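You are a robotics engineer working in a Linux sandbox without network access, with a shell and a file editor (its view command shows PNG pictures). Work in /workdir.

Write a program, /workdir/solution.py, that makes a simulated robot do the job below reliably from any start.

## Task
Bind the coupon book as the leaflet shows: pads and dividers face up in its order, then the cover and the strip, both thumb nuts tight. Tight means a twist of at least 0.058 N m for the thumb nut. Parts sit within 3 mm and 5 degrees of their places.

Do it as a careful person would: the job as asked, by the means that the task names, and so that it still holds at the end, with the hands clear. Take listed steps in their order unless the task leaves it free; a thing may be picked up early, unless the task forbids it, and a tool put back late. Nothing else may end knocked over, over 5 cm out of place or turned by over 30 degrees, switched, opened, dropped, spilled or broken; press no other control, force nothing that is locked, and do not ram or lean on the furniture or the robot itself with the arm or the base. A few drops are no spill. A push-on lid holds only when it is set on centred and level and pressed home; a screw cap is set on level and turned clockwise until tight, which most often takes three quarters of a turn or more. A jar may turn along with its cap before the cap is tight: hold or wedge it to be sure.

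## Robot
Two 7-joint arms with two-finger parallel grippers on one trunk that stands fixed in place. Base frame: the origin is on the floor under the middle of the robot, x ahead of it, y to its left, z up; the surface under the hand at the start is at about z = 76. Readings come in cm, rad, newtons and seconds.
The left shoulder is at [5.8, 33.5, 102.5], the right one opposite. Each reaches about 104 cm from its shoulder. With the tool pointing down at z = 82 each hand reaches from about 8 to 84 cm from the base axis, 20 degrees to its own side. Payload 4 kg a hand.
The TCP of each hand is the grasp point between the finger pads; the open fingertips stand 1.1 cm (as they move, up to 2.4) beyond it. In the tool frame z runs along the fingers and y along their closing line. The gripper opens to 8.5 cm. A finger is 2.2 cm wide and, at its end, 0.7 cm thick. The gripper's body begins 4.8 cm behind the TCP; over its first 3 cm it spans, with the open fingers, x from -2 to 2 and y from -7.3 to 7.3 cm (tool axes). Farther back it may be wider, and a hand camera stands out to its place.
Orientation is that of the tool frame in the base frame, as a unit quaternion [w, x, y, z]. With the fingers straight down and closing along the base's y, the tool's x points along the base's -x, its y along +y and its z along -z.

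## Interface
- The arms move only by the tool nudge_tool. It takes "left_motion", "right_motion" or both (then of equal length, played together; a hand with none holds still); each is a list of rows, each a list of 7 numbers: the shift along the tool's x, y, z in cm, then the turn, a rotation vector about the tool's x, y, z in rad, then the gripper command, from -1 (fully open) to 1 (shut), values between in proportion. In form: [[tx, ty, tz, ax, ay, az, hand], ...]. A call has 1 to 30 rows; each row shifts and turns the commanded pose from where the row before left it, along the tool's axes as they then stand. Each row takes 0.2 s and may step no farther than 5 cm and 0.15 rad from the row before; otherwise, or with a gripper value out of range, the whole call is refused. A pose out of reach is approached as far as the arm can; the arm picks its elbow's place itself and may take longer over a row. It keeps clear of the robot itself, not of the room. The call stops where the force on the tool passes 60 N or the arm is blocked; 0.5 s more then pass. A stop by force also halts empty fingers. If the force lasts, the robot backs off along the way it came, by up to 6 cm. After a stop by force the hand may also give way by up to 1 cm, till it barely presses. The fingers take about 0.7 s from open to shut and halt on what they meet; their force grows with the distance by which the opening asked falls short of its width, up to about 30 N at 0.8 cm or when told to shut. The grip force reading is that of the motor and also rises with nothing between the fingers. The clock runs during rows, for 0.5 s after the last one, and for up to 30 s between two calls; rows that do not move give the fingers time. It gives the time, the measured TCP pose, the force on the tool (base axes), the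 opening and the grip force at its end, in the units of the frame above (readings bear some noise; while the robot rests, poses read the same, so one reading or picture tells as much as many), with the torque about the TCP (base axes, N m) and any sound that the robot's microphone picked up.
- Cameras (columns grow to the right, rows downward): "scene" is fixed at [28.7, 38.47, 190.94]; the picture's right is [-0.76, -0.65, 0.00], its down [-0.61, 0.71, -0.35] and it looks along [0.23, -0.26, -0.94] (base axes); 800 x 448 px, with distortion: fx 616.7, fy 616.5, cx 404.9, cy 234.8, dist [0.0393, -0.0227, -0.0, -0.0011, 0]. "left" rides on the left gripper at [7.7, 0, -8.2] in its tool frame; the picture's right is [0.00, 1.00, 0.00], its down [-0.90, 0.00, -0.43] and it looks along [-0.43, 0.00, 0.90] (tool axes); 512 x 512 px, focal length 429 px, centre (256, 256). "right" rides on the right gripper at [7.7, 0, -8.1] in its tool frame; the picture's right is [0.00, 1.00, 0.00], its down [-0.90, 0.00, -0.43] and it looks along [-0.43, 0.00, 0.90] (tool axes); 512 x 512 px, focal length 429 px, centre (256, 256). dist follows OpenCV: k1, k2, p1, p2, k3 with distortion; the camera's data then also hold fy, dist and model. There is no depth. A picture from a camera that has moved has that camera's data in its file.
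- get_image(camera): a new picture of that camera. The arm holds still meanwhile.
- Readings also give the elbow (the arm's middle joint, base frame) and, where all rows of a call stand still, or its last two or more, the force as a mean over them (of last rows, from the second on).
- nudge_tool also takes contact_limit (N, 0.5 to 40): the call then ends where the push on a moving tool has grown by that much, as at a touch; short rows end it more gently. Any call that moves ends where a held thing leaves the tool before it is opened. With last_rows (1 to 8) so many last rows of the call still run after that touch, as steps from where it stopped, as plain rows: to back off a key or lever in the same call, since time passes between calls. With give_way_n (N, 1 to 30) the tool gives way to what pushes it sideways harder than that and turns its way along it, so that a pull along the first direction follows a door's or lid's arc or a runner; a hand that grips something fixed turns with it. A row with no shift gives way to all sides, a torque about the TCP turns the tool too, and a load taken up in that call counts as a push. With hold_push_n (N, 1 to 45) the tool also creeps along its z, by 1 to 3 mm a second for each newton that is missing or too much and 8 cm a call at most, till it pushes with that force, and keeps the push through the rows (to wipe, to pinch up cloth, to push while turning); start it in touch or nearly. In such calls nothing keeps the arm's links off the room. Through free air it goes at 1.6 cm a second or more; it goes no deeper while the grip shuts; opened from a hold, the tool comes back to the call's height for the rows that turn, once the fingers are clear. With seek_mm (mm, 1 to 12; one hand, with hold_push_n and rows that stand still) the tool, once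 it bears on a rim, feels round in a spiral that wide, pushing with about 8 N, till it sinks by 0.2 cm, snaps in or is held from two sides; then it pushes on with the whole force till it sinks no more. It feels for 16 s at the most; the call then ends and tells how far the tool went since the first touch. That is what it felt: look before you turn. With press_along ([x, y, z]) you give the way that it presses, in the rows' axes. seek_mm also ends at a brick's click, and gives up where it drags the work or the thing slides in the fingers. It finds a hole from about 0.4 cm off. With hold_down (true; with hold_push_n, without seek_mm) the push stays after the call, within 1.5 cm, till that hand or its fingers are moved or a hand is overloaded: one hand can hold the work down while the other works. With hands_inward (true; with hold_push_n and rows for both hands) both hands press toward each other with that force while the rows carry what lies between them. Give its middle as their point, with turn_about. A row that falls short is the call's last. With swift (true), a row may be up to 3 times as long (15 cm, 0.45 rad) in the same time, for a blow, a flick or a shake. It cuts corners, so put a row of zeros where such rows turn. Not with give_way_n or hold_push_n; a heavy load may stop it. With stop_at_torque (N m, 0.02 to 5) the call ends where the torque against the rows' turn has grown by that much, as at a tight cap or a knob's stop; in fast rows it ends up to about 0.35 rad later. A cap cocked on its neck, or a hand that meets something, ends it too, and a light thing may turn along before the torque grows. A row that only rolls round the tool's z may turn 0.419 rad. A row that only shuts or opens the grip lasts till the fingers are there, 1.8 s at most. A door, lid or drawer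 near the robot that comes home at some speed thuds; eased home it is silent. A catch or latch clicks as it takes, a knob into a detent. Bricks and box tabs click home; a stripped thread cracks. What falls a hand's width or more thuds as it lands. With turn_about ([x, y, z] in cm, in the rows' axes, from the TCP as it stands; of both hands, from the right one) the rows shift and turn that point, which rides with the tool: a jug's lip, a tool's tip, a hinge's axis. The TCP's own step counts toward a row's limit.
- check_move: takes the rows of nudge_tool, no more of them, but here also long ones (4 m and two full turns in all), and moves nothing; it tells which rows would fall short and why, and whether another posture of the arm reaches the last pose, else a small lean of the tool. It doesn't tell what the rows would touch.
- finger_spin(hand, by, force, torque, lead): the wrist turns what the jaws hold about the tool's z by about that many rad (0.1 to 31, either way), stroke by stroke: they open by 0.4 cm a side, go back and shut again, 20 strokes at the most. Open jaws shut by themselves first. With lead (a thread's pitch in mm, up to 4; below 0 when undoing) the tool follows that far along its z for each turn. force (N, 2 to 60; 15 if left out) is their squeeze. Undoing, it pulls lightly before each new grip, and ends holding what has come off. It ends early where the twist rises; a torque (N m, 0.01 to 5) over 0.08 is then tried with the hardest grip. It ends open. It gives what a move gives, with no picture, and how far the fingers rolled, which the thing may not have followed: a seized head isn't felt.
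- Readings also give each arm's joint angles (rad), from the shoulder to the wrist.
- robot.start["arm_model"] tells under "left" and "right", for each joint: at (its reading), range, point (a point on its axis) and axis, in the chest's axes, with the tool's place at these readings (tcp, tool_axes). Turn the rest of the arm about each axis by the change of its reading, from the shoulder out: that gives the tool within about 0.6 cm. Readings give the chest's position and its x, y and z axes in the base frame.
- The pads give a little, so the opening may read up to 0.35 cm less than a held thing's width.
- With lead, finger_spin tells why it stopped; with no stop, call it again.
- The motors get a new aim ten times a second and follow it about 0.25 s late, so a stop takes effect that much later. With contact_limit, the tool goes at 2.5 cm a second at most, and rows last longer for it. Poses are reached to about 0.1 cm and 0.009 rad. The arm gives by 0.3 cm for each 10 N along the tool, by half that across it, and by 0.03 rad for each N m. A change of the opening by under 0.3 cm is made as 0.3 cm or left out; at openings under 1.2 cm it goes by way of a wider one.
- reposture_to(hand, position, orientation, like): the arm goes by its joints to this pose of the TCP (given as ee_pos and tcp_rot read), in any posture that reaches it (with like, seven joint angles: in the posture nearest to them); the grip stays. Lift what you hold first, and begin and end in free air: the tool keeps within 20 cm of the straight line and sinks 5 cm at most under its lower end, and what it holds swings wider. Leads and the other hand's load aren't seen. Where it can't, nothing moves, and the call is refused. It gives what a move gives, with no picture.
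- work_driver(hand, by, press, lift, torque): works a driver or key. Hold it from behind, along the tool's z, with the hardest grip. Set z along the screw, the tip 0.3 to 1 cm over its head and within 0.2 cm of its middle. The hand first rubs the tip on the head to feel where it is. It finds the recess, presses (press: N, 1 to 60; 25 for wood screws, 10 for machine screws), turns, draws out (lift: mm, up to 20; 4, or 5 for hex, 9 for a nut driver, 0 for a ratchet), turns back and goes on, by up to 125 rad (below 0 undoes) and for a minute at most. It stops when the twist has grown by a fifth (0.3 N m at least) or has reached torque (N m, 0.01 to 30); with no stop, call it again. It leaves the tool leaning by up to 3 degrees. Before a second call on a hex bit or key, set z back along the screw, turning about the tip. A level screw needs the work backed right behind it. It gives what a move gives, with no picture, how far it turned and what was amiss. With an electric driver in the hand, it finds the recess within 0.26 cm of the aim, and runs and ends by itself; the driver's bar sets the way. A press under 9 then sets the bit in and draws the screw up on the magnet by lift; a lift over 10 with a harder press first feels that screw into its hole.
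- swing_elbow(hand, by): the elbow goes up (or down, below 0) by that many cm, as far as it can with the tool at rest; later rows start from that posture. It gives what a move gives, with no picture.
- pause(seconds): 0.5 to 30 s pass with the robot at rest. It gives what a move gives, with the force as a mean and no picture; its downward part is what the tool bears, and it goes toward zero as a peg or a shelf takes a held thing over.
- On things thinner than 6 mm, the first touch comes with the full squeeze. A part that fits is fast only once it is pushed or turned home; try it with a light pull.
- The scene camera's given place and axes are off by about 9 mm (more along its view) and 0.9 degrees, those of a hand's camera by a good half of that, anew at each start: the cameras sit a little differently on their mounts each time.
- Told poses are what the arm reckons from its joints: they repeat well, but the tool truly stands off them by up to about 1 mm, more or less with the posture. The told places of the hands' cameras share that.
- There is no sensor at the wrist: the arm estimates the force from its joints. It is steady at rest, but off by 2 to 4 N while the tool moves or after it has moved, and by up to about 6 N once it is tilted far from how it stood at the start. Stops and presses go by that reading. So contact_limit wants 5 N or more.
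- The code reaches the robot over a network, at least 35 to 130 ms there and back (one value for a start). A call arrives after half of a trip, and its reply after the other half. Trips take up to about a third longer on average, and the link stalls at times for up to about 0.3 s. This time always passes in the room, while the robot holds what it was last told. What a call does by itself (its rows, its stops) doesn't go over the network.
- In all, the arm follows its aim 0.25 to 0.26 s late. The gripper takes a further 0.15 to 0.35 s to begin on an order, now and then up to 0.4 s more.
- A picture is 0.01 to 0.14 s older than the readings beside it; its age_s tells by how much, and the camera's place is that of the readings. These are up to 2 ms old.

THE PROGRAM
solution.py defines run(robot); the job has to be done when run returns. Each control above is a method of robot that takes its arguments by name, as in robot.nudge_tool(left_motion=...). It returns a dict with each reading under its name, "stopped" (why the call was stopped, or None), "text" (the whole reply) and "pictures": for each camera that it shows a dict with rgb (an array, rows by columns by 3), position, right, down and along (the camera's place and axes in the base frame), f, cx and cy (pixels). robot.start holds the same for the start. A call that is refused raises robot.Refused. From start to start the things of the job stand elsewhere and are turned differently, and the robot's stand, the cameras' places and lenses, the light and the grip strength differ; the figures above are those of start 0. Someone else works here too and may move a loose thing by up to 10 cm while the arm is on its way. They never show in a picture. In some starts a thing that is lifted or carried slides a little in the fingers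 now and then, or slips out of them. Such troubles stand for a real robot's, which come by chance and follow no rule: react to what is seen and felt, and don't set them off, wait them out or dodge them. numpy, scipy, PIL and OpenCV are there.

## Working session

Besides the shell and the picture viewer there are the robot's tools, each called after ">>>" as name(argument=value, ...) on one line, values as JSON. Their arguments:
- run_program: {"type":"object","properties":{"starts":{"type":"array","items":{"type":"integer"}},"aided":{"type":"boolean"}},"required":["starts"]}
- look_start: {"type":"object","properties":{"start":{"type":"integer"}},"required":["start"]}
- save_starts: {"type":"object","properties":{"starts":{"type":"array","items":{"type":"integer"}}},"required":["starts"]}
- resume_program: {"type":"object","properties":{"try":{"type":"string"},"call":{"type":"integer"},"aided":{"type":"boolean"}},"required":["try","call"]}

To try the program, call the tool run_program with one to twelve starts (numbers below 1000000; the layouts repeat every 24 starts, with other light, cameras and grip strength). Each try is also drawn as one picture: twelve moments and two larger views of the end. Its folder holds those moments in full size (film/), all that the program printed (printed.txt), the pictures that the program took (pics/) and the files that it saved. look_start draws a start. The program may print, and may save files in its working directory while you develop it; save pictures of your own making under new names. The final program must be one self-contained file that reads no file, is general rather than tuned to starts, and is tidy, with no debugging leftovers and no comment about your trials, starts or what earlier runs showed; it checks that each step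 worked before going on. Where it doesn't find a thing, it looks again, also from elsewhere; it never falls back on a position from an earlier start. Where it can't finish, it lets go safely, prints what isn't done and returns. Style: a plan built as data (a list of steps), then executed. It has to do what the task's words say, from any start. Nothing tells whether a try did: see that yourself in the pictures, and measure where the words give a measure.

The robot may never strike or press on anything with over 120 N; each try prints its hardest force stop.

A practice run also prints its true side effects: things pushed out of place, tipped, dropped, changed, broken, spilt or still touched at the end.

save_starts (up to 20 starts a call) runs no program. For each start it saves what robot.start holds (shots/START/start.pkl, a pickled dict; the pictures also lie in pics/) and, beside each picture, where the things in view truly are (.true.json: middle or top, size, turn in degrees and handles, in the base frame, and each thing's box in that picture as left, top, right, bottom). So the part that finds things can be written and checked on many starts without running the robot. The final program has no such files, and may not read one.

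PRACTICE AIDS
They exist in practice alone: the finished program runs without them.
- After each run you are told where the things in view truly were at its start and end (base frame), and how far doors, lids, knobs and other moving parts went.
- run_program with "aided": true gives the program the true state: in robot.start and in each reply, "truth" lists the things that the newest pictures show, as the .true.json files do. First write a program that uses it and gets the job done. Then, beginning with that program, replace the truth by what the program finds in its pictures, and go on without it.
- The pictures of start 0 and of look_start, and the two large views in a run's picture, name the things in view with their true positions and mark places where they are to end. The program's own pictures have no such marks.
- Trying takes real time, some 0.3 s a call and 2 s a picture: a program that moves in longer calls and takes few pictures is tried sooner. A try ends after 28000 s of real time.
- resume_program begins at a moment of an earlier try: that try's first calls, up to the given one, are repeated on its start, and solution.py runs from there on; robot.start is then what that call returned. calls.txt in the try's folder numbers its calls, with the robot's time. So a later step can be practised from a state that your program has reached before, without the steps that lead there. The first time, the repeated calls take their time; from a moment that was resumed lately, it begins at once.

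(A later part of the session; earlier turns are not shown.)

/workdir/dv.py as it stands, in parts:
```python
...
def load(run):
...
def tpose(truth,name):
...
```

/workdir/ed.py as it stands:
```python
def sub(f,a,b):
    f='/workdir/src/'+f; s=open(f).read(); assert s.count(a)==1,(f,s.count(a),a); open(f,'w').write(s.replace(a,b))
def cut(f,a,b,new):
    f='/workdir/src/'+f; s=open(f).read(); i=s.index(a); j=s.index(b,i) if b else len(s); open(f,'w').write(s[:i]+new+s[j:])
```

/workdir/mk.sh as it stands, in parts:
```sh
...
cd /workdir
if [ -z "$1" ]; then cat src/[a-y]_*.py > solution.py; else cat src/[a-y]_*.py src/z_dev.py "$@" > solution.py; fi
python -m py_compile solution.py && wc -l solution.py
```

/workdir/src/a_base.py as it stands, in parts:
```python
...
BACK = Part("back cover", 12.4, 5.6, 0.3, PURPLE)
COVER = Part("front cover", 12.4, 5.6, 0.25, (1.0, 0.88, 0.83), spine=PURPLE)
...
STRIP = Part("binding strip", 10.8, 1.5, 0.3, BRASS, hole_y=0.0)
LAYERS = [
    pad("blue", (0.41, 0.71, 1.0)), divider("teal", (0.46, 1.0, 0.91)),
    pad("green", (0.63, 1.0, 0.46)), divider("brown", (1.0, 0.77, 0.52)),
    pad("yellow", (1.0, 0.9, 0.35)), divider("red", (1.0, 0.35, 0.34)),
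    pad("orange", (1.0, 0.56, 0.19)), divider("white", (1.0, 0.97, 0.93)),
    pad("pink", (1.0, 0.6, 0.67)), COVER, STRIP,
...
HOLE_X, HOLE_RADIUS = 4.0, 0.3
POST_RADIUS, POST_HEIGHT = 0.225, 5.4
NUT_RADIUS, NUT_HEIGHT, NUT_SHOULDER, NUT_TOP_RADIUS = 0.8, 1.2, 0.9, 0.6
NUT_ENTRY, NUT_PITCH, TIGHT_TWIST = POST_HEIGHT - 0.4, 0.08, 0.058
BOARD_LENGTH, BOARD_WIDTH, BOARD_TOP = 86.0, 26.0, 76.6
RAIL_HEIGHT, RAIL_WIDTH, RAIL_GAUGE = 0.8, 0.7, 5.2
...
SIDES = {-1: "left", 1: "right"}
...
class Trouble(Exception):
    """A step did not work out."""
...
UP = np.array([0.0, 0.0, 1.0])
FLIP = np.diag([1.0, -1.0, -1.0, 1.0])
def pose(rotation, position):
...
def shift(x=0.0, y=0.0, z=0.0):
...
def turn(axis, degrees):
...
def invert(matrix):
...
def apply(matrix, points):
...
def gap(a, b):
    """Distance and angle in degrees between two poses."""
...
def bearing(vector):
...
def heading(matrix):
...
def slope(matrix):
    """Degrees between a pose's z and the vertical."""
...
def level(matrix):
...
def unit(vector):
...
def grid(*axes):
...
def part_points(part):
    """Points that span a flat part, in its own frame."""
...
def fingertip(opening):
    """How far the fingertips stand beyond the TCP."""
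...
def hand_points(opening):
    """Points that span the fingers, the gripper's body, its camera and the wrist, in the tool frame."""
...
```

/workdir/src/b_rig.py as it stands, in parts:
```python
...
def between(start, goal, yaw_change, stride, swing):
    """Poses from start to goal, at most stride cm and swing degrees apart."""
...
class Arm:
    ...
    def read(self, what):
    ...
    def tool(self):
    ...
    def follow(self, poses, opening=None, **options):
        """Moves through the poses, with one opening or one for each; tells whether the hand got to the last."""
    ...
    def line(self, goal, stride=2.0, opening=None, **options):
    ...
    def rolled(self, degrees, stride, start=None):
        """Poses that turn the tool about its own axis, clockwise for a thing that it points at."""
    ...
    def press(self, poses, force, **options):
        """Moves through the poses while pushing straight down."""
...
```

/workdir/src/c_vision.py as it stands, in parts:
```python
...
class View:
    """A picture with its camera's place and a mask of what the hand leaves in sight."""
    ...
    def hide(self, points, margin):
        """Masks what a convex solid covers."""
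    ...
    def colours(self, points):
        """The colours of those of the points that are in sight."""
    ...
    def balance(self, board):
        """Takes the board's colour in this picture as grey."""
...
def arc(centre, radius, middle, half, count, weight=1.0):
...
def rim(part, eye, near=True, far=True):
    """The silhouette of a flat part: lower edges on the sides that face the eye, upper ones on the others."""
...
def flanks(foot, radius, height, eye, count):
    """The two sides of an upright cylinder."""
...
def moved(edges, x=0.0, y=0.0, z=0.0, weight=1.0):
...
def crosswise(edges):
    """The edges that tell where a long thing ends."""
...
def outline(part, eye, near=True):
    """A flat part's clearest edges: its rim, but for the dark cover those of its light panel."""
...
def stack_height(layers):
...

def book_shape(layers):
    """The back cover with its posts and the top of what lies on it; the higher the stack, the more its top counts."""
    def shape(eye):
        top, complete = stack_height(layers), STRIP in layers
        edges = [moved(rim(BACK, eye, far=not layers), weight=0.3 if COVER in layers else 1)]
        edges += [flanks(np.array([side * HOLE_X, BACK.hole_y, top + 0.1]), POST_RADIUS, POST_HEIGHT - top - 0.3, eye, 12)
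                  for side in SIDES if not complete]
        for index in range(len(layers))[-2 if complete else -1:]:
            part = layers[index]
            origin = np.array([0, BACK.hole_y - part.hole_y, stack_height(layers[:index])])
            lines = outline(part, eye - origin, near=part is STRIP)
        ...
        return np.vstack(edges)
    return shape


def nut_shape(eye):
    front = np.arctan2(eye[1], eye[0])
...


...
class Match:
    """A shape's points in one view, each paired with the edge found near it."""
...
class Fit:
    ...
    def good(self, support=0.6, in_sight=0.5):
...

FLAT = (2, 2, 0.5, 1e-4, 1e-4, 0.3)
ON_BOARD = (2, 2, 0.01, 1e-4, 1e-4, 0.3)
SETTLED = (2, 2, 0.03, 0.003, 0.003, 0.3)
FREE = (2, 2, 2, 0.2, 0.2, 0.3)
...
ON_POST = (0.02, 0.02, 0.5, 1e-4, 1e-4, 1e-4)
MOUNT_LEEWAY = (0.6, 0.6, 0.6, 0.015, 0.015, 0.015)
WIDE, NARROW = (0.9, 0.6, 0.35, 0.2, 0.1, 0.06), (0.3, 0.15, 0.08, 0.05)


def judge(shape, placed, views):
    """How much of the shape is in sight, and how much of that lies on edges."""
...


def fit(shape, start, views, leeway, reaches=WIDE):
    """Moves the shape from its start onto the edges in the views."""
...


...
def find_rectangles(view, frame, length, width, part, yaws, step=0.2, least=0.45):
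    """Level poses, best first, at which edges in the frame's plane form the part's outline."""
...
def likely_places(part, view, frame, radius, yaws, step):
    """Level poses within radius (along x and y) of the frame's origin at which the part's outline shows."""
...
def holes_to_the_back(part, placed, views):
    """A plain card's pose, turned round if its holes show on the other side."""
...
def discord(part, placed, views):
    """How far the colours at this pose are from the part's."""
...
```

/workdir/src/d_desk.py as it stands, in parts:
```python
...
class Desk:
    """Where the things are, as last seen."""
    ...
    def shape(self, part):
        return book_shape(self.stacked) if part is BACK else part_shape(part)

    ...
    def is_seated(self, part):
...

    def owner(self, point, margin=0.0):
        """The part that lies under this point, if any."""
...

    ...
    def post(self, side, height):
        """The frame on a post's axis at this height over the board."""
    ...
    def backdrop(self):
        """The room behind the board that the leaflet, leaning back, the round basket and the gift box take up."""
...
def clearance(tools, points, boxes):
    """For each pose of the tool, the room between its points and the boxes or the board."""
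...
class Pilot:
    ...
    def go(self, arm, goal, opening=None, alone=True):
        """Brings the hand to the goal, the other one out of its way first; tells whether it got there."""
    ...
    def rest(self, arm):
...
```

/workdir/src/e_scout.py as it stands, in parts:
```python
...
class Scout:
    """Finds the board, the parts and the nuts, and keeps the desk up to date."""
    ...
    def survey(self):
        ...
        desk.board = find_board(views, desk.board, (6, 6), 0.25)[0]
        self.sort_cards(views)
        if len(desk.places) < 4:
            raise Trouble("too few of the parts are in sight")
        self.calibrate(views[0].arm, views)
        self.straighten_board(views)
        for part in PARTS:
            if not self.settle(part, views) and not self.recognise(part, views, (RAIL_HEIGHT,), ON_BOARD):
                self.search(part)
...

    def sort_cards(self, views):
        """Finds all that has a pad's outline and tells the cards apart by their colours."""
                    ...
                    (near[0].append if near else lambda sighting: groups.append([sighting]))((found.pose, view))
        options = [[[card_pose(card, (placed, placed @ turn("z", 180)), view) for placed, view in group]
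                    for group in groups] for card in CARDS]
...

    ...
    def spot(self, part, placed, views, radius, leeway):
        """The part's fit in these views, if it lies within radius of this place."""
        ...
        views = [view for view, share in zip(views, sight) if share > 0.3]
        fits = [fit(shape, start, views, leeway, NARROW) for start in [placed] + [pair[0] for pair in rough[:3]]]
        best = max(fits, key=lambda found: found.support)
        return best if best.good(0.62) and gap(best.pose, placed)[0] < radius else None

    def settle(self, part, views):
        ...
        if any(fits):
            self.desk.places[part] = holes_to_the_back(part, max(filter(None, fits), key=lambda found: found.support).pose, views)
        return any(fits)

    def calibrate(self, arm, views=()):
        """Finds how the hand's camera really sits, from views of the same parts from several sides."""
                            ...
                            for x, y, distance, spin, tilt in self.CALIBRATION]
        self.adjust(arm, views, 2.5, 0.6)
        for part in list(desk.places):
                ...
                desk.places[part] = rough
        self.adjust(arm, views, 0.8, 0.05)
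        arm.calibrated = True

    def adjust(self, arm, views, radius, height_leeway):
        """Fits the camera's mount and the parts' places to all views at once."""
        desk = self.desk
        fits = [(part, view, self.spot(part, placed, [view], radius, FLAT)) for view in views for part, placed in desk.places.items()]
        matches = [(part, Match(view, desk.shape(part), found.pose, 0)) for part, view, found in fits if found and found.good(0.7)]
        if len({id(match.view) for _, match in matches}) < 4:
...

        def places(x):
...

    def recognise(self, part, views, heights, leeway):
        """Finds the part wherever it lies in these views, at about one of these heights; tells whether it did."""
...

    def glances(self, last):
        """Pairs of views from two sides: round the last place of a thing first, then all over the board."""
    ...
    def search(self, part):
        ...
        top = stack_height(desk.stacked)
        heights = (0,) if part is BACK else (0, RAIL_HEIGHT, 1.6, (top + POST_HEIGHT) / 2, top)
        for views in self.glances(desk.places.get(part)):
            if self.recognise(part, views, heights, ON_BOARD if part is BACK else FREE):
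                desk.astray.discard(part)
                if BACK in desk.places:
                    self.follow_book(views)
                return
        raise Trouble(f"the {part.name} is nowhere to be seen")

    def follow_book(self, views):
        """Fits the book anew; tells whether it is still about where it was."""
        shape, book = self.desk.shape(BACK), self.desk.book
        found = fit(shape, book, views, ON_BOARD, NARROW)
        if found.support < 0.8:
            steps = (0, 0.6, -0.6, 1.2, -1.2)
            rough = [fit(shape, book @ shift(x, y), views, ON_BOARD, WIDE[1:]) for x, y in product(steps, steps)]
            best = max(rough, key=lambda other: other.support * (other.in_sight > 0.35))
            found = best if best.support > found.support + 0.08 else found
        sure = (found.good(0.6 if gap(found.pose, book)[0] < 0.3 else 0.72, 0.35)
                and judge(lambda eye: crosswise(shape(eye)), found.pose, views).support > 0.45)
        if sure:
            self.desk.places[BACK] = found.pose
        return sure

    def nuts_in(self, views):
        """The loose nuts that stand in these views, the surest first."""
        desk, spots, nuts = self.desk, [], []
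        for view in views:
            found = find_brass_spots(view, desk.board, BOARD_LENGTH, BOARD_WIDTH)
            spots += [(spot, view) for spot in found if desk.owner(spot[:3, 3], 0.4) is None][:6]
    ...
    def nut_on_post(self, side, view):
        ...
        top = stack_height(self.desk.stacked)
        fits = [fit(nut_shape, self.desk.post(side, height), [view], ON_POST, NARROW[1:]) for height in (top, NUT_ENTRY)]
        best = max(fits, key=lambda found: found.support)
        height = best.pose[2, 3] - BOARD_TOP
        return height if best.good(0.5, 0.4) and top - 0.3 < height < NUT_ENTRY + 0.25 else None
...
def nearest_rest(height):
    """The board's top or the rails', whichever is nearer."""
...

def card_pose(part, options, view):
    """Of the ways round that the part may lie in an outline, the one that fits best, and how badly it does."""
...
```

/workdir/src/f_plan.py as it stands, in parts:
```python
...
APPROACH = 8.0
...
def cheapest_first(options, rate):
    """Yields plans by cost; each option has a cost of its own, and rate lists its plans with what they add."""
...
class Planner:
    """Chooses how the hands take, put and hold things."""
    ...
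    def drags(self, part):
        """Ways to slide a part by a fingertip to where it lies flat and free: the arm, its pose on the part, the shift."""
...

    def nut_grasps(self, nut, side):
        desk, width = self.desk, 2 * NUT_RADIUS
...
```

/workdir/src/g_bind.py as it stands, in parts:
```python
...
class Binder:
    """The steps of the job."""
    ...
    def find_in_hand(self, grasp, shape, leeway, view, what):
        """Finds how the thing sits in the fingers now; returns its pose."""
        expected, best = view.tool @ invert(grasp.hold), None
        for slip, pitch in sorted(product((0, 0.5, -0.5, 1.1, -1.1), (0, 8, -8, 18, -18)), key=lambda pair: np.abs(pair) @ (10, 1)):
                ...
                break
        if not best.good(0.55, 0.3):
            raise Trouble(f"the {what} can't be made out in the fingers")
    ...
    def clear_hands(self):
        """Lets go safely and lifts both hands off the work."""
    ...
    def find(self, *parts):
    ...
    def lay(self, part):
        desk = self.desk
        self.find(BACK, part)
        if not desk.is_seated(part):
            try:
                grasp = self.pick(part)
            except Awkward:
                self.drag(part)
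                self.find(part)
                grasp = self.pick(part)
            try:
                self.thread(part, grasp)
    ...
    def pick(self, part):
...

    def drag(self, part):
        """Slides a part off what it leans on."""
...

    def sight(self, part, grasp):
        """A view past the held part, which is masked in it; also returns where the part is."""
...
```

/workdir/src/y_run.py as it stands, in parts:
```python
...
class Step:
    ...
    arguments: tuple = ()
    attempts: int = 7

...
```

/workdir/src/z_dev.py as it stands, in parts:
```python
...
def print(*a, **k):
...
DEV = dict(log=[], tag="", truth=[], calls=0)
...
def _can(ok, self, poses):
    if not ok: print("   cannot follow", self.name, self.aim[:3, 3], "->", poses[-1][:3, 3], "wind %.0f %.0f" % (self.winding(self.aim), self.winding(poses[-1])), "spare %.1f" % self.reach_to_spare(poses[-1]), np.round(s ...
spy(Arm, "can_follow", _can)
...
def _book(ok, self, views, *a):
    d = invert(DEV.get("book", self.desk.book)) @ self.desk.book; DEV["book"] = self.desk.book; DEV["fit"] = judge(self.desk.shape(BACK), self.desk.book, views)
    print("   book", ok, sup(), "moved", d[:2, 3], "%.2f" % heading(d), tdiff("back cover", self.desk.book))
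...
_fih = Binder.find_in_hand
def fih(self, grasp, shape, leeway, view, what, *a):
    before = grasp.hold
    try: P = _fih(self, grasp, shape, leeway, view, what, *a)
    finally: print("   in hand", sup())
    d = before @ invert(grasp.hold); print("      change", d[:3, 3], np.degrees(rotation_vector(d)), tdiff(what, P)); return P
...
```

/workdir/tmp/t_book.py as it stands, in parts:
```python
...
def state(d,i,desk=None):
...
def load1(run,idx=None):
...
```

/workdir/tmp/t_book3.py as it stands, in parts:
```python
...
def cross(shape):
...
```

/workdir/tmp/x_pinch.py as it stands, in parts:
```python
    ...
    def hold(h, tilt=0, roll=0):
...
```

View /workdir/tmp/a.png

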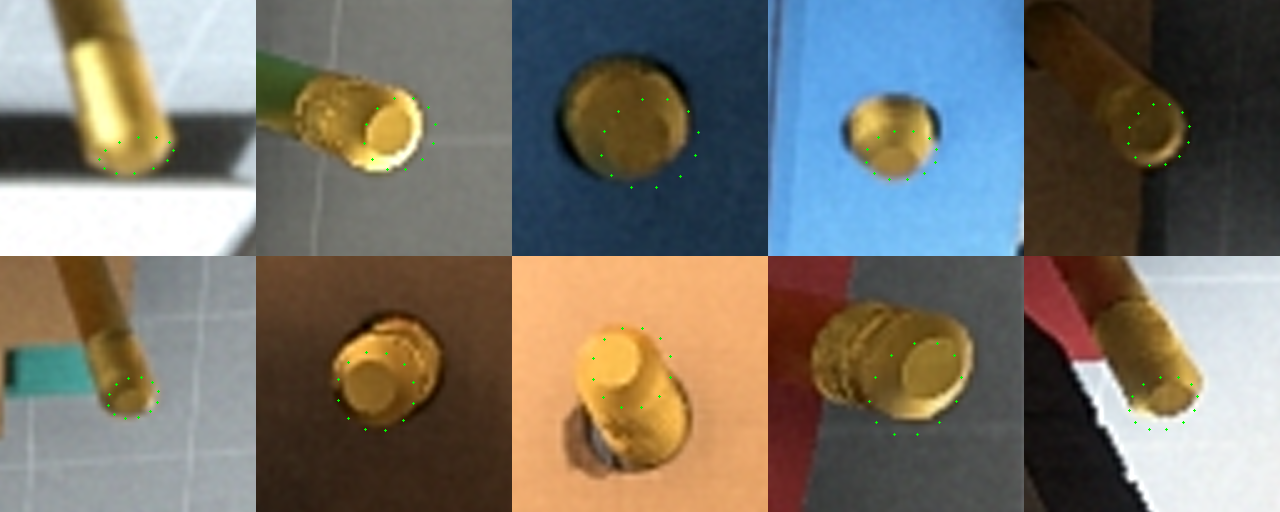

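```bash
cd /workdir; for f in runs/02[3-7]_start*/dev.txt; do awk -v R=$f '/^== laying/{p=$4" "$5} /^   grasp/{g=$0} /^   spot/{s=$0; sub(/.*vs truth/,"",s)} /^   grip 4|^   grip 0.6/{if(g!=""){print R,p,g,"OK",$3,s; g=""}} /fingers missed/{print R,p,g,"MISS",s; g=""}' $f; done | grep -E "divider|cover|strip" | grep -vE " r-?0 .*OK" | sed 's/runs.//; s/.dev.txt//; s/ yaw.*//; s/  */ /g' | sort -k2,2 | cut -c1-110
```

```text
025_start0 brown divider grasp left x0.0 s180 t0 r5 o0.71 OK 5.4 [-0.03 0.1 -0.01]
025_start14 brown divider grasp left x0.0 s0 t0 r5 o0.70 OK 5.37 [-0.13 0.04 -0.01]
025_start2 brown divider grasp left x0.0 s180 t0 r5 o0.71 OK 5.38 [-0.03 0.1 -0.01]
025_start4 brown divider grasp right x0.0 s180 t0 r5 o0.67 OK 5.4 [-0.02 0.05 0.1 ]
025_start6 brown divider grasp left x0.0 s0 t0 r5 o0.70 OK 5.36 [0.06 0.01 0.02]
025_start9 brown divider grasp left x0.0 s0 t0 r5 o0.71 OK 5.36 [ 0.01 0.03 -0.01]
025_start9 brown divider grasp left x0.0 s180 t0 r-5 o0.69 OK 5.36 [ 0.02 -0.03 -0.01]
027_start1 brown divider grasp left x0.7 s180 t0 r5 o0.69 OK 5.41 [0.04 0. 0. ]
027_start10 brown divider grasp right x0.0 s180 t0 r5 o0.69 OK 5.35 [-0. -0.06 0.03]
027_start11 brown divider grasp left x0.0 s180 t0 r5 o0.70 OK 5.4 [ 0.01 -0.04 -0.03]
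027_start13 brown divider grasp left x-4.5 s-1 t24 r5 o0.71 OK 5.4 [ 0. -0.03 -0. ]
027_start18 brown divider grasp left x0.0 s0 t0 r5 o0.71 OK 5.36 [-0.02 -0.09 -0. ]
027_start20 brown divider grasp left x-4.5 s-1 t24 r5 o0.69 OK 5.4 [ 0.06 0.08 -0.01]
027_start3 brown divider grasp left x-4.4 s-1 t12 r5 o0.70 OK 5.36 [-0.2 0.06 0.03]
027_start3 brown divider grasp left x-4.5 s-1 t24 r5 o0.75 OK 5.4 [-0.29 0. 0.07]
027_start5 brown divider grasp left x-4.5 s179 t24 r6 o0.81 MISS [ 0.04 -0.11 -0.04]
027_start5 brown divider grasp left x0.0 s180 t0 r5 o0.69 MISS [ 0.07 -0.12 -0.1 ]
027_start5 brown divider grasp left x4.5 s-178 t-35 r4 o0.82 OK 5.39 [ 0.05 -0.12 -0.03]
027_start5 brown divider grasp left x4.6 s-179 t-45 r2 o0.77 OK 5.51 [0.08 0.04 0.17]
027_start7 brown divider grasp left x0.0 s180 t0 r5 o0.71 OK 5.36 [-0.08 0.09 -0.01]
027_start8 brown divider grasp left x0.0 s0 t0 r5 o0.70 OK 5.4 [ 0.02 0.01 -0.02]
027_start1 front cover grasp left x4.7 s180 t-35 r0 o0.14 MISS [-0.03 -0.01 0.08]
027_start1 front cover grasp left x4.8 s180 t-35 r0 o0.09 MISS [ 0.03 -0.03 0. ]
027_start1 front cover grasp left x5.0 s180 t-45 r0 o0.09 MISS [-0.01 -0.01 0.18]
027_start1 front cover grasp left x5.0 s180 t-45 r0 o0.10 MISS [0. 0.03 0.03]
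027_start8 white divider grasp left x0.0 s180 t0 r-5 o0.69 OK 5.6 spot ('0.83 sight 1.00', array([0.12, 0.01, 
```

```bash
cd /workdir; cp -r src tmp/src_v2; cat > /tmp/e2.py <<'E'
from ed import *
# ---- book model
cut('c_vision.py','def book_shape(layers):','def nut_shape(eye):','''def post_shape(side, top, eye):
    """The sides of a post above the stack, and the far edge of its tip."""
    foot, tip = (np.array([side * HOLE_X, BACK.hole_y, z]) for z in (top + 0.1, POST_HEIGHT - 0.1))
    return np.vstack([flanks(foot, POST_RADIUS, POST_HEIGHT - top - 0.3, eye, 12),
                      arc(tip, POST_RADIUS, np.radians(bearing(tip - eye)), 1.0, 8)])


def behind(edges, centre, radius, eye):
    """Which of the edges' points a ball covers."""
    return np.linalg.norm(np.cross(centre - eye, unit(edges[:, :3] - eye)), axis=1) < radius


def book_shape(layers, nuts=()):
    """The back cover with its posts, the top of what lies on it, and nuts given by side and height."""
    def shape(eye):
        complete = STRIP in layers
        edges = [moved(rim(BACK, eye, far=not layers), weight=0.2 if COVER in layers else 1)]
        edges += [post_shape(side, stack_height(layers), eye) for side in SIDES if not complete]
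        for index in range(len(layers))[-2 if complete else -1:]:
            part = layers[index]
            origin = np.array([0, BACK.hole_y - part.hole_y, stack_height(layers[:index])])
            lines = outline(part, eye - origin, near=part is STRIP)
            under_strip = (lines[:, 1] > BACK.hole_y - STRIP.width / 2) & (complete and part is not STRIP)
            edges.append(moved(lines[~under_strip], *origin, weight=0.6 if complete else 0.3))
        edges = np.vstack(edges)
        for side, height in nuts:
            foot = np.array([side * HOLE_X, BACK.hole_y, height])
            edges = np.vstack([edges[~behind(edges, foot + NUT_HEIGHT / 2 * UP, 1.05, eye)], moved(nut_shape(eye - foot), *foot)])
        return edges
    return shape


''')
sub('d_desk.py','return book_shape(self.stacked) if','return book_shape(self.stacked, list(self.nuts_on.items())) if')
sub('c_vision.py','ON_BOARD = (2, 2, 0.01, 1e-4, 1e-4, 0.3)','ON_BOARD = (2, 2, 1e-4, 1e-4, 1e-4, 0.3)')
sub('c_vision.py','FLAT = (2, 2, 0.5, 1e-4, 1e-4, 0.3)','FLAT = (2, 2, 1.5, 1e-4, 1e-4, 0.3)')
sub('c_vision.py','MOUNT_LEEWAY = (0.6, 0.6, 0.6, 0.015, 0.015, 0.015)\n','MOUNT_LEEWAY = (0.6, 0.6, 1.0, 0.015, 0.015, 0.015)\nDEPTH_GUESSES, HOLE_PLAY = (0, 1.4, -1.4), HOLE_RADIUS - POST_RADIUS\n')
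cut('c_vision.py','def judge(shape, placed, views):','def fit(shape, start','''def judge(shape, placed, views, slack=0.0):
    """How much of the shape is in sight, and how much of that lies on edges or within slack of them."""
    matches = [Match(view, shape, placed, 2 * slack) for view in views]
    agreed = sum((m.weights * m.trust * (np.abs(m.offsets) < 0.52 * m.reach)).sum() for m in matches)
    return Fit(placed, agreed / max(sum(m.weights.sum() for m in matches), 1e-6), max(m.in_sight for m in matches))


def surest(fits):
    return max(filter(None, fits), key=lambda found: found.support, default=None)


''')
cut('e_scout.py','    def follow_book(self, views):','    def nuts_in(self, views):','''    def follow_book(self, views):
        """Fits the book anew; tells whether it is still about where it was."""
        shape, book = self.desk.shape(BACK), self.desk.book

        def fitted(start, reaches):
            placed = fit(shape, start, views, ON_BOARD, reaches).pose
            whole, ends = (judge(edges, placed, views, HOLE_PLAY) for edges in (shape, lambda eye: crosswise(shape(eye))))
            return Fit(placed, min(whole.support, ends.support + 0.1), min(whole.in_sight, ends.in_sight))

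        found = fitted(book, NARROW)
        if found.support < 0.8:
            steps = (0, 0.6, -0.6, 1.2, -1.2)
            other = surest([fitted(book @ shift(x, y), WIDE[1:]) for x, y in product(steps, steps)])
            found = other if other.good(found.support + 0.1, 0.2) else found
        sure = found.good(0.62 if gap(found.pose, book)[0] < 0.3 else 0.78, 0.2)
        if sure:
            self.desk.places[BACK] = found.pose
        return sure

''')
# ---- survey
sub('e_scout.py','''        self.sort_cards(views)
        if len''','''        self.sort_cards(views, DEPTH_GUESSES)
        if len''')
sub('e_scout.py','''        self.calibrate(views[0].arm, views)
''','''        self.calibrate(views[0].arm, views)
        self.sort_cards(views, (0,))
''')
cut('e_scout.py','    def sort_cards(self, views):','        options = [[[card_pose','''    def sort_cards(self, views, depths):
        """Finds all that has a pad's outline and tells the cards apart by their colours."""
        sample_card, groups = LAYERS[0], []
        for view, depth in product(views, depths):
            plane = self.desk.board @ shift(z=RAIL_HEIGHT + 0.4 + depth)
            for rough in find_rectangles(view, plane, BOARD_LENGTH + 8, BOARD_WIDTH + 8, sample_card, range(0, 180, 4))[:9]:
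                found = fit(lambda eye: rim(sample_card, eye), rough, [view], FLAT, NARROW)
                if found.good(0.8, 0.75):
                    near = [group for group in groups if gap(group[0][0], found.pose)[0] < 3]
                    (near[0].append if near else lambda sighting: groups.append([sighting]))((found.pose, view))
        self.desk.places = {}
''')
sub('e_scout.py','''        fits = [fit(shape, start, views, leeway, NARROW) for start in [placed] + [pair[0] for pair in rough[:3]]]
        best = max(fits, key=lambda found: found.support)
''','''        best = surest([fit(shape, start, views, leeway, NARROW) for start in [placed] + [pair[0] for pair in rough[:3]]])
''')
sub('e_scout.py','max(filter(None, fits), key=lambda found: found.support).pose','surest(fits).pose')
sub('e_scout.py','self.adjust(arm, views, 2.5, 0.6)','self.adjust(arm, views, 2.5, DEPTH_GUESSES, 0.6)')
sub('e_scout.py','self.adjust(arm, views, 0.8, 0.05)','self.adjust(arm, views, 0.8, (0,), 0.05)')
sub('e_scout.py','def adjust(self, arm, views, radius, height_leeway):','def adjust(self, arm, views, radius, depths, height_leeway):')
sub('e_scout.py','''        fits = [(part, view, self.spot(part, placed, [view], radius, FLAT)) for view in views for part, placed in desk.places.items()]
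''','''        fits = [(part, view, surest(self.spot(part, shift(z=depth) @ placed, [view], radius, FLAT) for depth in depths))
                for view in views for part, placed in desk.places.items()]
''')
sub('e_scout.py','''        fits = [fit(nut_shape, self.desk.post(side, height), [view], ON_POST, NARROW[1:]) for height in (top, NUT_ENTRY)]
        best = max(fits, key=lambda found: found.support)
''','''        best = surest(fit(nut_shape, self.desk.post(side, height), [view], ON_POST, NARROW[1:]) for height in (top, NUT_ENTRY))
''')
# ---- recognise on any plane
sub('e_scout.py','self.recognise(part, views, (RAIL_HEIGHT,), ON_BOARD)','self.recognise(part, views, self.levels(RAIL_HEIGHT), ON_BOARD)')
cut('e_scout.py','    def recognise(self','    def glances(self','''    def levels(self, *heights):
        """Planes over the whole board, each with how far a part may lie from its origin and how it may be turned."""
        return [(self.desk.board @ shift(z=height), (BOARD_LENGTH / 2, BOARD_WIDTH / 2 + 4), range(0, 180, 4)) for height in heights]

    def slopes(self, part):
        """The same for the planes in which a part may lean against the book's front or its posts."""
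        top, planes = stack_height(self.desk.stacked), []
        for (y, z), angle in product(((-BACK.width / 2, top), (BACK.hole_y, POST_HEIGHT)), (20, 35, 50, 65)):
            floor = 0 if y < 0 else top
            run = max((z - floor) / np.sin(np.radians(angle)), part.width / 2)
            if run < part.width + 1.5:
                frame = self.desk.book @ shift(0, y, z) @ turn("x", angle) @ shift(0, part.width / 2 - run)
                planes.append((frame, (8, 2), range(-28, 29, 4)))
        return planes

    def recognise(self, part, views, planes, leeway):
        """Finds the part wherever it lies in these views, near one of the planes; tells whether it did."""
        desk, shape, fits = self.desk, self.desk.shape(part), []
        face, rise = desk.face(part)
        for view, (frame, reach, yaws) in product(views, planes):
            for pair in likely_places(face, view, frame @ shift(z=rise), reach, yaws, 0.25)[:10]:
                cost, placed = card_pose(face, pair, view)
                if cost < 0.5:
                    fits.append(fit(shape, placed @ shift(z=-rise), views, leeway, WIDE))
        others = [(other, placed) for other, placed in desk.places.items() if other is not part and other is not BACK]
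        rated = []
        for found in (found for found in fits if found.good(0.6, 0.6)):
            shown = found.pose @ shift(z=rise)
            off = discord(face, shown, views)
            if not any(gap(shown, placed)[0] < 1.5 and discord(other, placed, views) < off for other, placed in others):
                rated.append((found.support - off, found))
        merit, found = max(rated, key=lambda pair: pair[0], default=(0, None))
        if merit > 0.42:
            desk.places[part] = holes_to_the_back(part, laid_flat(shape, found, views), views)
        return merit > 0.42

''')
sub('e_scout.py','''        heights = (0,) if part is BACK else (0, RAIL_HEIGHT, 1.6, (top + POST_HEIGHT) / 2, top)
        for views in self.glances(desk.places.get(part)):
            if self.recognise(part, views, heights, ON_BOARD if part is BACK else FREE):
''','''        planes = self.levels(0)
        if part is not BACK:
            planes += self.levels(RAIL_HEIGHT, 1.6, (top + POST_HEIGHT) / 2, top) + self.slopes(part)
        for views in self.glances(desk.places.get(part)):
            if self.recognise(part, views, planes, ON_BOARD if part is BACK else FREE):
''')
sub('e_scout.py','''                if BACK in desk.places:
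                    self.follow_book(views)
''','''                self.follow_book(views)
''')
sub('e_scout.py','''def card_pose(part, options, view):''','''def laid_flat(shape, found, views):
    """A fit's pose, flat on the board or the rails if that explains the views about as well."""
    drop = found.pose[2, 3] - nearest_rest(found.pose[2, 3])
    flat = fit(shape, shift(z=-drop) @ level(found.pose), views, ON_BOARD, NARROW)
    return flat.pose if abs(drop) < 0.25 and slope(found.pose) < 8 and flat.support > found.support - 0.1 else found.pose


def card_pose(part, options, view):''')
# ---- in hand
cut('g_bind.py','        expected, best = view.tool @ invert(grasp.hold), None','        if not best.good(0.55, 0.3):','''        expected = view.tool @ invert(grasp.hold)
        pivot = grasp.hold[0, 3] + fingertip(grasp.width) * grasp.hold[0, 2]

        def merit(found):
            return found.support - 0.1 * (gap(found.pose, expected)[0] > 0.3)

        best = fit(shape, expected, [view], leeway, NARROW[1:])
        for slip, pitch in sorted(product((0, 0.5, -0.5, 1.1, -1.1), (0, 8, -8, 18, -18)), key=lambda pair: np.abs(pair) @ (10, 1)):
            if merit(best) > 0.87:
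                break
            start = expected @ shift(pivot) @ turn("y", pitch) @ shift(slip - pivot)
            best = max(best, fit(shape, start, [view], leeway, NARROW), key=merit)
''')
sub('y_run.py','attempts: int = 7','attempts: int = 10')
E
PYTHONPATH=. python /tmp/e2.py; ./mk.sh tmp/x_none.py
cat > tmp/t_book4.py <<'E'
exec(open('/workdir/tmp/t_book.py').read().split("if __name__")[0])
rng=np.random.default_rng(1); rows=[]
for run in sys.argv[2:]:
    d,rig,get=load1(run)
    for i,l in enumerate(d['log']):
        who=l['tag'].split(':')[1]
        if who not in('sight','cap','set_nut','tighten','bring_hands','inspect'): continue
        v,desk,S=get(i); T=tpose(v.truth,'back cover')
        if T is None: continue
        if who=='inspect': desk.stacked=LAYERS[:S['stacked']+1]
        if S['hold'] is not None:
            P=v.tool@invert(S['hold'])
            if who=='sight':
                if P[2,3]<82.5: continue
                v.hide(apply(P,part_points(LAYERS[S['stacked']])),4)
            else: v.hide(apply(P,grid((-.8,.8),(-.8,.8),(0,1.2))),2)
        sc=Scout(rig,desk,None); B=T@shift(*rng.normal(size=2)*.06)@turn('z',rng.normal()*.4); B[2,3]=76.6
        for mag in (0,1.0,3.0) if (who in('tighten','bring_hands') or i%9==0) else (0,):
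            a=rng.uniform(0,6.3) if mag!=3 else rng.choice([0,np.pi]); desk.places[BACK]=B@shift(mag*np.cos(a),mag*np.sin(a))@turn('z',mag*rng.normal()*2*(mag!=3)); ok=sc.follow_book([v]); e=max(np.linalg.norm((apply(desk.book,(x,1.8,0))-apply(T,(x,1.8,0)))[:2]) for x in(-4,4)); sh=desk.shape(BACK); s=judge(sh,desk.book,[v],HOLE_PLAY); c=judge(lambda e:crosswise(sh(e)),desk.book,[v],HOLE_PLAY)
            rows.append((mag,bool(ok),e,s.support,c.support,min(s.in_sight,c.in_sight),len(desk.stacked),who,run[4:],i))
pickle.dump(rows,open(sys.argv[1],'wb'))
E
cat > tmp/t_book5.py <<'E'
import pickle,numpy as np; np.set_printoptions(precision=2,suppress=True,linewidth=200)
rows=pickle.load(open('/tmp/r1','rb'))+pickle.load(open('/tmp/r2','rb'))
for who in('sight','inspect','cap','set_nut','bring_hands','tighten'):
    R=[r for r in rows if r[0]==0 and r[7]==who]; G=[r for r in R if r[1]]
    print(who,len(R),len(G),'err',np.percentile([r[2] for r in G],[50,90,100]),'sup',np.percentile([min(r[3],r[4]+.1) for r in G],[0,5,50]),'sight',min(r[5] for r in G))
for m in(1,3): print(m,len([r for r in rows if r[0]==m]),len([r for r in rows if r[0]==m and r[1]]))
for r in rows:
    if (r[0]==0 and not r[1]) or (r[1] and r[2]>.27): print(np.array(r[:7],float),r[7:])
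E
(python tmp/t_book4.py /tmp/r1 027_start{1,3,5,7,8} & python tmp/t_book4.py /tmp/r2 027_start{10,11,13,18,20,22}; wait); python tmp/t_book5.py
```

```text
2060 solution.py
sight 141 141 err [0.09 0.23 0.39] sup [0.7  0.81 0.96] sight 0.2933673469387755
inspect 108 108 err [0.08 0.17 0.27] sup [0.68 0.78 0.96] sight 0.41379310344827597
cap 21 21 err [0.1  0.31 0.31] sup [0.7  0.7  0.89] sight 0.20491803278688525
set_nut 18 18 err [0.07 0.16 0.34] sup [0.7  0.71 0.79] sight 0.5616698292220114
bring_hands 24 24 err [0.07 0.15 0.29] sup [0.63 0.7  0.84] sight 0.8132318501170959
tighten 20 20 err [0.07 0.14 0.24] sup [0.63 0.64 0.76] sight 0.6229508196721312
1 82 59
3 82 0
[0.   1.   0.27 0.96 0.94 1.   5.  ] ('inspect', 'start3', 43)
[ 0.    1.    0.34  0.78  0.9   0.96 11.  ] ('set_nut', 'start3', 73)
[ 0.    1.    0.31  0.75  0.72  0.41 11.  ] ('cap', 'start3', 75)
[ 0.    1.    0.31  0.79  0.81  0.47 11.  ] ('cap', 'start3', 76)
[ 0.    1.    0.3   0.79  0.94  0.49 11.  ] ('cap', 'start3', 77)
[ 0.    1.    0.31  0.79  0.87  0.47 11.  ] ('cap', 'start3', 78)
[ 0.    1.    0.29  0.81  0.98  0.93 11.  ] ('bring_hands', 'start3', 80)
[ 1.    1.    0.29  0.81  0.98  0.93 11.  ] ('bring_hands', 'start3', 80)
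[0.   1.   0.27 0.85 0.88 0.45 4.  ] ('sight', 'start8', 75)
[0.   1.   0.29 0.93 1.   0.5  4.  ] ('sight', 'start8', 78)
[0.   1.   0.35 0.92 1.   0.31 4.  ] ('sight', 'start8', 79)
[0.   1.   0.39 0.87 0.96 0.38 4.  ] ('sight', 'start8', 86)
```

```bash
cd /workdir; cat > tmp/t_book6.py <<'E'
exec(open('/workdir/tmp/t_book.py').read().split("if __name__")[0])
def mk(layers,wt,tip,wb):
    def shape(eye):
        edges=[moved(rim(BACK,eye,far=not layers),weight=wb if layers else 1)]
        for side in SIDES:
            e=post_shape(side,stack_height(layers),eye); e[-8:,6]=tip; edges.append(e)
        if layers:
            part=layers[-1]; origin=np.array([0,BACK.hole_y-part.hole_y,stack_height(layers[:-1])]); edges.append(moved(outline(part,eye-origin,near=False),*origin,weight=wt))
        return np.vstack(edges)
    return shape
V=[(.4,1e-6,1),(.3,1,1),(.4,1,1),(.6,1,1),(.4,.5,1),(.4,1,.4),(.15,1,.4),(.4,1e-6,.4),(.4,2,.4)]; E={k:[] for k in V}
for run in sys.argv[1:]:
    d,rig,get=load1(run)
    for i,l in enumerate(d['log']):
        if l['tag'].split(':')[1]!='sight': continue
        v,desk,S=get(i); T=tpose(v.truth,'back cover'); P=v.tool@invert(S['hold']); part=LAYERS[S['stacked']]; TP=tpose(v.truth,part.name)
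        if T is None or P[2,3]<82.5 or S['stacked']==0: continue
        v.hide(apply(P,part_points(part)),4); T[2,3]=76.6
        for k in V:
            f=fit(mk(desk.stacked,*k),T,[v],ON_BOARD,NARROW); E[k].append(max(np.linalg.norm((apply(f.pose,(x,1.8,0))-apply(T,(x,1.8,0)))[:2]) for x in(-4,4)))
for k in V: print(k,len(E[k]),np.percentile(E[k],[50,75,90,100]),np.mean(E[k]).round(3))
E
python tmp/t_book6.py 027_start{1,3,5,7,10,11,13,18,20,22} & python tmp/t_book6.py 027_start8 > /tmp/o8; wait; cat /tmp/o8
```

```text
(0.4, 1e-06, 1) 103 [0.1  0.14 0.19 0.26] 0.107
(0.3, 1, 1) 103 [0.09 0.13 0.2  0.26] 0.105
(0.4, 1, 1) 103 [0.1  0.14 0.2  0.26] 0.107
(0.6, 1, 1) 103 [0.1  0.15 0.21 0.26] 0.111
(0.4, 0.5, 1) 103 [0.1  0.14 0.2  0.26] 0.109
(0.4, 1, 0.4) 103 [0.1  0.14 0.2  0.26] 0.108
(0.15, 1, 0.4) 103 [0.09 0.13 0.19 0.27] 0.104
(0.4, 1e-06, 0.4) 103 [0.11 0.14 0.21 0.26] 0.113
(0.4, 2, 0.4) 103 [0.09 0.13 0.21 0.26] 0.106
(0.4, 1e-06, 1) 27 [0.09 0.18 0.26 0.35] 0.125
(0.3, 1, 1) 27 [0.11 0.26 0.27 0.35] 0.148
(0.4, 1, 1) 27 [0.11 0.23 0.27 0.35] 0.141
(0.6, 1, 1) 27 [0.09 0.12 0.22 0.27] 0.105
(0.4, 0.5, 1) 27 [0.11 0.23 0.26 0.35] 0.139
(0.4, 1, 0.4) 27 [0.11 0.26 0.27 0.34] 0.148
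(0.15, 1, 0.4) 27 [0.14 0.28 0.33 0.34] 0.174
(0.4, 1e-06, 0.4) 27 [0.06 0.1  0.12 0.24] 0.077
(0.4, 2, 0.4) 27 [0.11 0.27 0.28 0.34] 0.145
```

```bash
cd /workdir; cat > /tmp/e3.py <<'E'
from ed import *
cut('c_vision.py','def post_shape(side, top, eye):','def behind(','')
sub('c_vision.py','''        complete = STRIP in layers
        edges = [moved(rim(BACK, eye, far=not layers), weight=0.2 if COVER in layers else 1)]
        edges += [post_shape(side, stack_height(layers), eye) for side in SIDES if not complete]
''','''        top, complete = stack_height(layers), STRIP in layers
        edges = [moved(rim(BACK, eye, far=not layers), weight=0.2 if complete else 0.4 if layers else 1)]
        edges += [flanks(np.array([side * HOLE_X, BACK.hole_y, top + 0.1]), POST_RADIUS, POST_HEIGHT - top - 0.3, eye, 12)
                  for side in SIDES if not complete]
''')
sub('c_vision.py','weight=0.6 if complete else 0.3','weight=0.7 if COVER in layers else 0.4')
E
PYTHONPATH=. python /tmp/e3.py
cat > tmp/t_sur.py <<'E'
exec(open('/workdir/tmp/t_book.py').read().split("if __name__")[0])
for run in sys.argv[1:]:
    t0=time.time(); d,rig,get=load1(run); idx=[i for i,l in enumerate(d['log']) if l['tag'].split(':')[1] in('sweep','calibrate')][:15]
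    desk=Desk(); desk.board=state(d,0)[0].board; T={}
    for l in d['log'][:15]: T.update({t['name']:t for t in l['truth']})
    class P:
        def look_at(s,arm,*a,**k):
            i=idx.pop(0); l=d['log'][i]; rig.reading=l['reading']; assert arm is rig.arms[l['hand']=='right']; p=dict(l['picture']); p['rgb']=cv2.imdecode(p['rgb'],1); v=View(p,arm); v.balance(desk.board); return v
    sc=Scout(rig,desk,P()); sc.search=lambda part: print('SEARCH',part.name)
    try:
        sc.survey(); t1=time.time()
        for a in rig.arms:
            if not a.calibrated: sc.calibrate(a)
    except Trouble as e: print('TROUBLE',e)
    worst=max((gap(tpose(T.values(),p.name),desk.places[p])[0]+gap(tpose(T.values(),p.name),desk.places[p])[1]/20*(p is not STRIP),p.name) for p in desk.places if tpose(T.values(),p.name) is not None)
    print(run,len(desk.places),'worst %.2f %s'%worst,len(desk.nuts),[np.r_[a.mount_error[:3,3]] for a in rig.arms],'%.0f %.0f s'%(t1-t0,time.time()-t1),flush=True)
E
python tmp/t_sur.py 027_start{8,1,10,20} & python tmp/t_sur.py 027_start{17,5,22,13}; wait
```

```text
027_start8 12 worst 0.07 brown divider 2 [array([ 0.12, -0.11,  1.65]), array([-0.1 , -0.22, -0.22])] 40 2 s
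027_start17 12 worst 0.09 red divider 1 [array([ 0.11, -0.24,  0.18]), array([ 0.09, -0.05, -1.85])] 48 2 s
027_start1 12 worst 0.11 pink pad 2 [array([ 0.15, -0.21,  1.08]), array([-0.03,  0.07, -0.84])] 48 2 s
027_start5 12 worst 0.24 brown divider 2 [array([-0.21, -0.17, -0.16]), array([-0.68,  0.02,  0.78])] 42 2 s
027_start10 12 worst 0.07 blue pad 2 [array([ 0.32,  0.28, -1.32]), array([-0.46,  0.22,  0.04])] 43 2 s
027_start22 12 worst 0.08 red divider 2 [array([0.19, 0.37, 0.58]), array([-0.1 , -0.97, -0.13])] 50 2 s
027_start20 12 worst 0.13 red divider 2 [array([0.07, 0.8 , 0.31]), array([-0.57, -0.3 , -0.89])] 42 3 s
027_start13 12 worst 0.05 brown divider 2 [array([-0.01,  0.13, -0.2 ]), array([ 0.26, -0.12,  0.06])] 62 2 s
```

```bash
cd /workdir; cat > /tmp/e4.py <<'E'
from ed import *
sub('d_desk.py','''    def owner(self, point''','''    def is_threaded(self, part):
        """Whether both of the part's holes lie round the posts."""
        off = np.array([apply(invert(self.post(side, 0)) @ self.places[part], (side * HOLE_X, part.hole_y, 0)) for side in SIDES])
        return np.abs(off[:, :2]).max() < 0.35 and off[:, 2].max() < POST_HEIGHT - 0.1

    def owner(self, point''')
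sub('e_scout.py','''            desk.places[part] = holes_to_the_back(part, laid_flat(shape, found, views), views)
''','''            placed = holes_to_the_back(part, laid_flat(shape, found, views), views)
            desk.places[part] = placed @ turn("z", 180 * (part is STRIP and placed[:3, 1] @ desk.board[:3, 1] < 0))
''')
sub('f_plan.py','''    def nut_grasps(self, nut, side):''','''    def pushes(self, part):
        """Ways, of the same form, to push a part that hangs on both posts down along them."""
        desk = self.desk
        spot = apply(desk.places[part], (0, part.hole_y, part.thick))
        way = (BOARD_TOP + stack_height(desk.stacked) + part.thick - spot[2]) * UP

        def rate(arm, yaw):
            tool = shift(*spot + (fingertip(0) + 0.1) * UP) @ turn("z", heading(desk.book) + yaw) @ FLIP
            tools = [shift(z=APPROACH) @ tool, shift(*way) @ tool]
            strain = self.strain(arm, tools) if clearance(tools, hand_points(0), desk.backdrop()).min() > 0.05 else np.inf
            return [(strain, (arm, tool, way))] if strain < np.inf else []

        return cheapest_first([(0, option) for option in product(self.rig.arms, range(0, 360, 45))], rate)

    def nut_grasps(self, nut, side):''')
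sub('g_bind.py','''        self.find(BACK, part)
        if not desk.is_seated(part):
            try:
                grasp = self.pick(part)
            except Awkward:
                self.drag(part)
                self.find(part)
''','''        self.find(BACK, part)
        if desk.is_threaded(part) and not desk.is_seated(part):
            self.shove(part, self.planner.pushes(part))
        if not desk.is_seated(part):
            try:
                grasp = self.pick(part)
            except Awkward:
                self.shove(part, self.planner.drags(part))
''')
cut('g_bind.py','    def drag(self, part):','    def sight(self','''    def shove(self, part, ways):
        """Slides a part by a fingertip, in the first of the ways that a hand can, and finds it again."""
        self.desk.astray.add(part)
        for arm, tool, way in islice(ways, 3):
            if self.pilot.go(arm, shift(z=APPROACH) @ tool, 0):
                arm.line(shift(z=2) @ tool)
                arm.line(tool, 0.4, contact_limit=6)
                arm.press([arm.aim] * 4, self.DRAG_PUSH)
                arm.press(between(arm.aim, shift(*way) @ arm.aim, None, 0.3, 6), self.DRAG_PUSH)
                self.desk.places[part] = shift(*way) @ self.desk.places[part]
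                arm.rise(APPROACH)
                return self.find(part)
        raise Trouble(f"the {part.name} can neither be taken nor slid")

''')
sub('z_dev.py','DEV["fit"] = judge(self.desk.shape(BACK), self.desk.book, views)','DEV["fit"] = judge(self.desk.shape(BACK), self.desk.book, views, HOLE_PLAY)')
sub('z_dev.py','''    try: P = _fih(self, grasp, shape, leeway, view, what, *a)
''','''    try: P = _fih(self, grasp, shape, leeway, view, what, *a); DEV["fit"] = judge(shape, P, [view])
''')
sub('z_dev.py','''    if not ok: print("   cannot follow"''','''    if not ok and DEV.get("last_cannot") != tuple(poses[-1][:3, 3].round(1)):
        DEV["last_cannot"] = tuple(poses[-1][:3, 3].round(1)); print("   cannot follow"''')
E
PYTHONPATH=. python /tmp/e4.py
cat > tmp/x_short.py <<'E'

class Enough(Exception): pass
_stroke, _tighten = Binder.stroke, Binder.tighten
def stroke(self, arm, side, *a):
    _stroke(self, arm, side, *a); DEV["turner"] = arm; raise Enough()
def tighten(self, side):
    try: _tighten(self, side)
    except Enough: self.clear_hands(); self.pilot.rest(DEV["turner"])
Binder.stroke, Binder.tighten, Binder.twists = stroke, tighten, lambda self, arm, degrees, count: [0 * arm.follow(arm.rolled(degrees, 23.9))]
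DEV["limit"] = 3600
E
./mk.sh tmp/x_short.py; cat > tmp/t4.py <<'E'
exec(open('/workdir/tmp/t_book.py').read().split("if __name__")[0])
# drops seen so far: recognise again offline
for run,pics in (('027_start1',None),('027_start8',None),('027_start22',None),('027_start5',None)):
    d,rig,get=load1(run); L=d['log']
    for i in range(len(L)-1):
        if L[i]['tag'].endswith('glances') and L[i+1]['tag'].endswith('glances') and not L[i-1]['tag'].endswith('glances') and 'laying' in L[i]['tag']:
            v,desk,S=get(i); w,_,_=get(i+1); part=LAYERS[S['stacked']]
            T=tpose(v.truth+w.truth,part.name)
            if 'back cover' in S['astray'] or T is None or part.name[:4] in('pink','gree'): continue
            sc=Scout(rig,desk,None); sc.glances=lambda last:[[v,w]]; t0=time.time()
            try: sc.search(part)
            except Trouble: print(run,i,'not found'); continue
            E=invert(T)@desk.places[part]; t=[t for t in v.truth+w.truth if all(x in t['name'] for x in part.name.split())][0]
            print(run[4:],i,part.name,E[:3,3],'yaw %.1f tilt %.1f/%s'%(heading(E),slope(desk.places[part]),t['tilt']),desk.is_threaded(part),'%.0fs'%(time.time()-t0),len(list(Planner(rig,desk).pushes(part))) if desk.is_threaded(part) else '',flush=True)
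E
python tmp/t4.py
```

```text
2087 solution.py
start1 32 yellow pad [-0.02  0.09  0.78] yaw -0.2 tilt 7.8/5 False 9s 
start1 43 orange pad [ 0.03  0.01 -0.  ] yaw -0.1 tilt 0.0/0 False 8s 
start1 48 orange pad [ 0.03  0.01 -0.  ] yaw 0.3 tilt 0.0/0 False 8s 
start1 51 orange pad [0.04 0.   0.  ] yaw -0.3 tilt 0.0/0 False 6s 
start1 54 orange pad [-0.04  0.15  1.27] yaw -0.3 tilt 28.1/28 False 7s 
start1 69 front cover [0.05 0.03 0.23] yaw 0.4 tilt 4.9/3 False 13s 
start1 72 front cover [0.05 0.02 0.  ] yaw 0.6 tilt 0.0/0 False 12s 
start1 75 front cover [-0.01  0.04  0.  ] yaw -0.1 tilt 0.0/0 False 12s 
start1 80 front cover [-0.04  0.    0.  ] yaw -0.4 tilt 0.0/0 False 12s 
start1 83 front cover [-0.03 -0.01  0.  ] yaw 0.0 tilt 0.0/0 False 12s 
start8 65 yellow pad [-0.04  0.17  0.89] yaw 0.0 tilt 20.7/20 False 12s 
start8 81 yellow pad [-0.03  0.1   0.93] yaw -0.3 tilt 20.8/20 False 10s 
start22 22 teal divider [ 0.02 -0.05 -0.1 ] yaw 0.3 tilt 0.0/0 True 7s 6
start5 28 brown divider [0.03 0.09 0.  ] yaw -0.2 tilt 0.0/0 False 8s 
start5 31 brown divider [0.01 0.09 0.  ] yaw -0.2 tilt 0.0/0 False 8s 
start5 35 brown divider [0.01 0.07 0.  ] yaw -0.4 tilt 0.0/0 False 7s 
```

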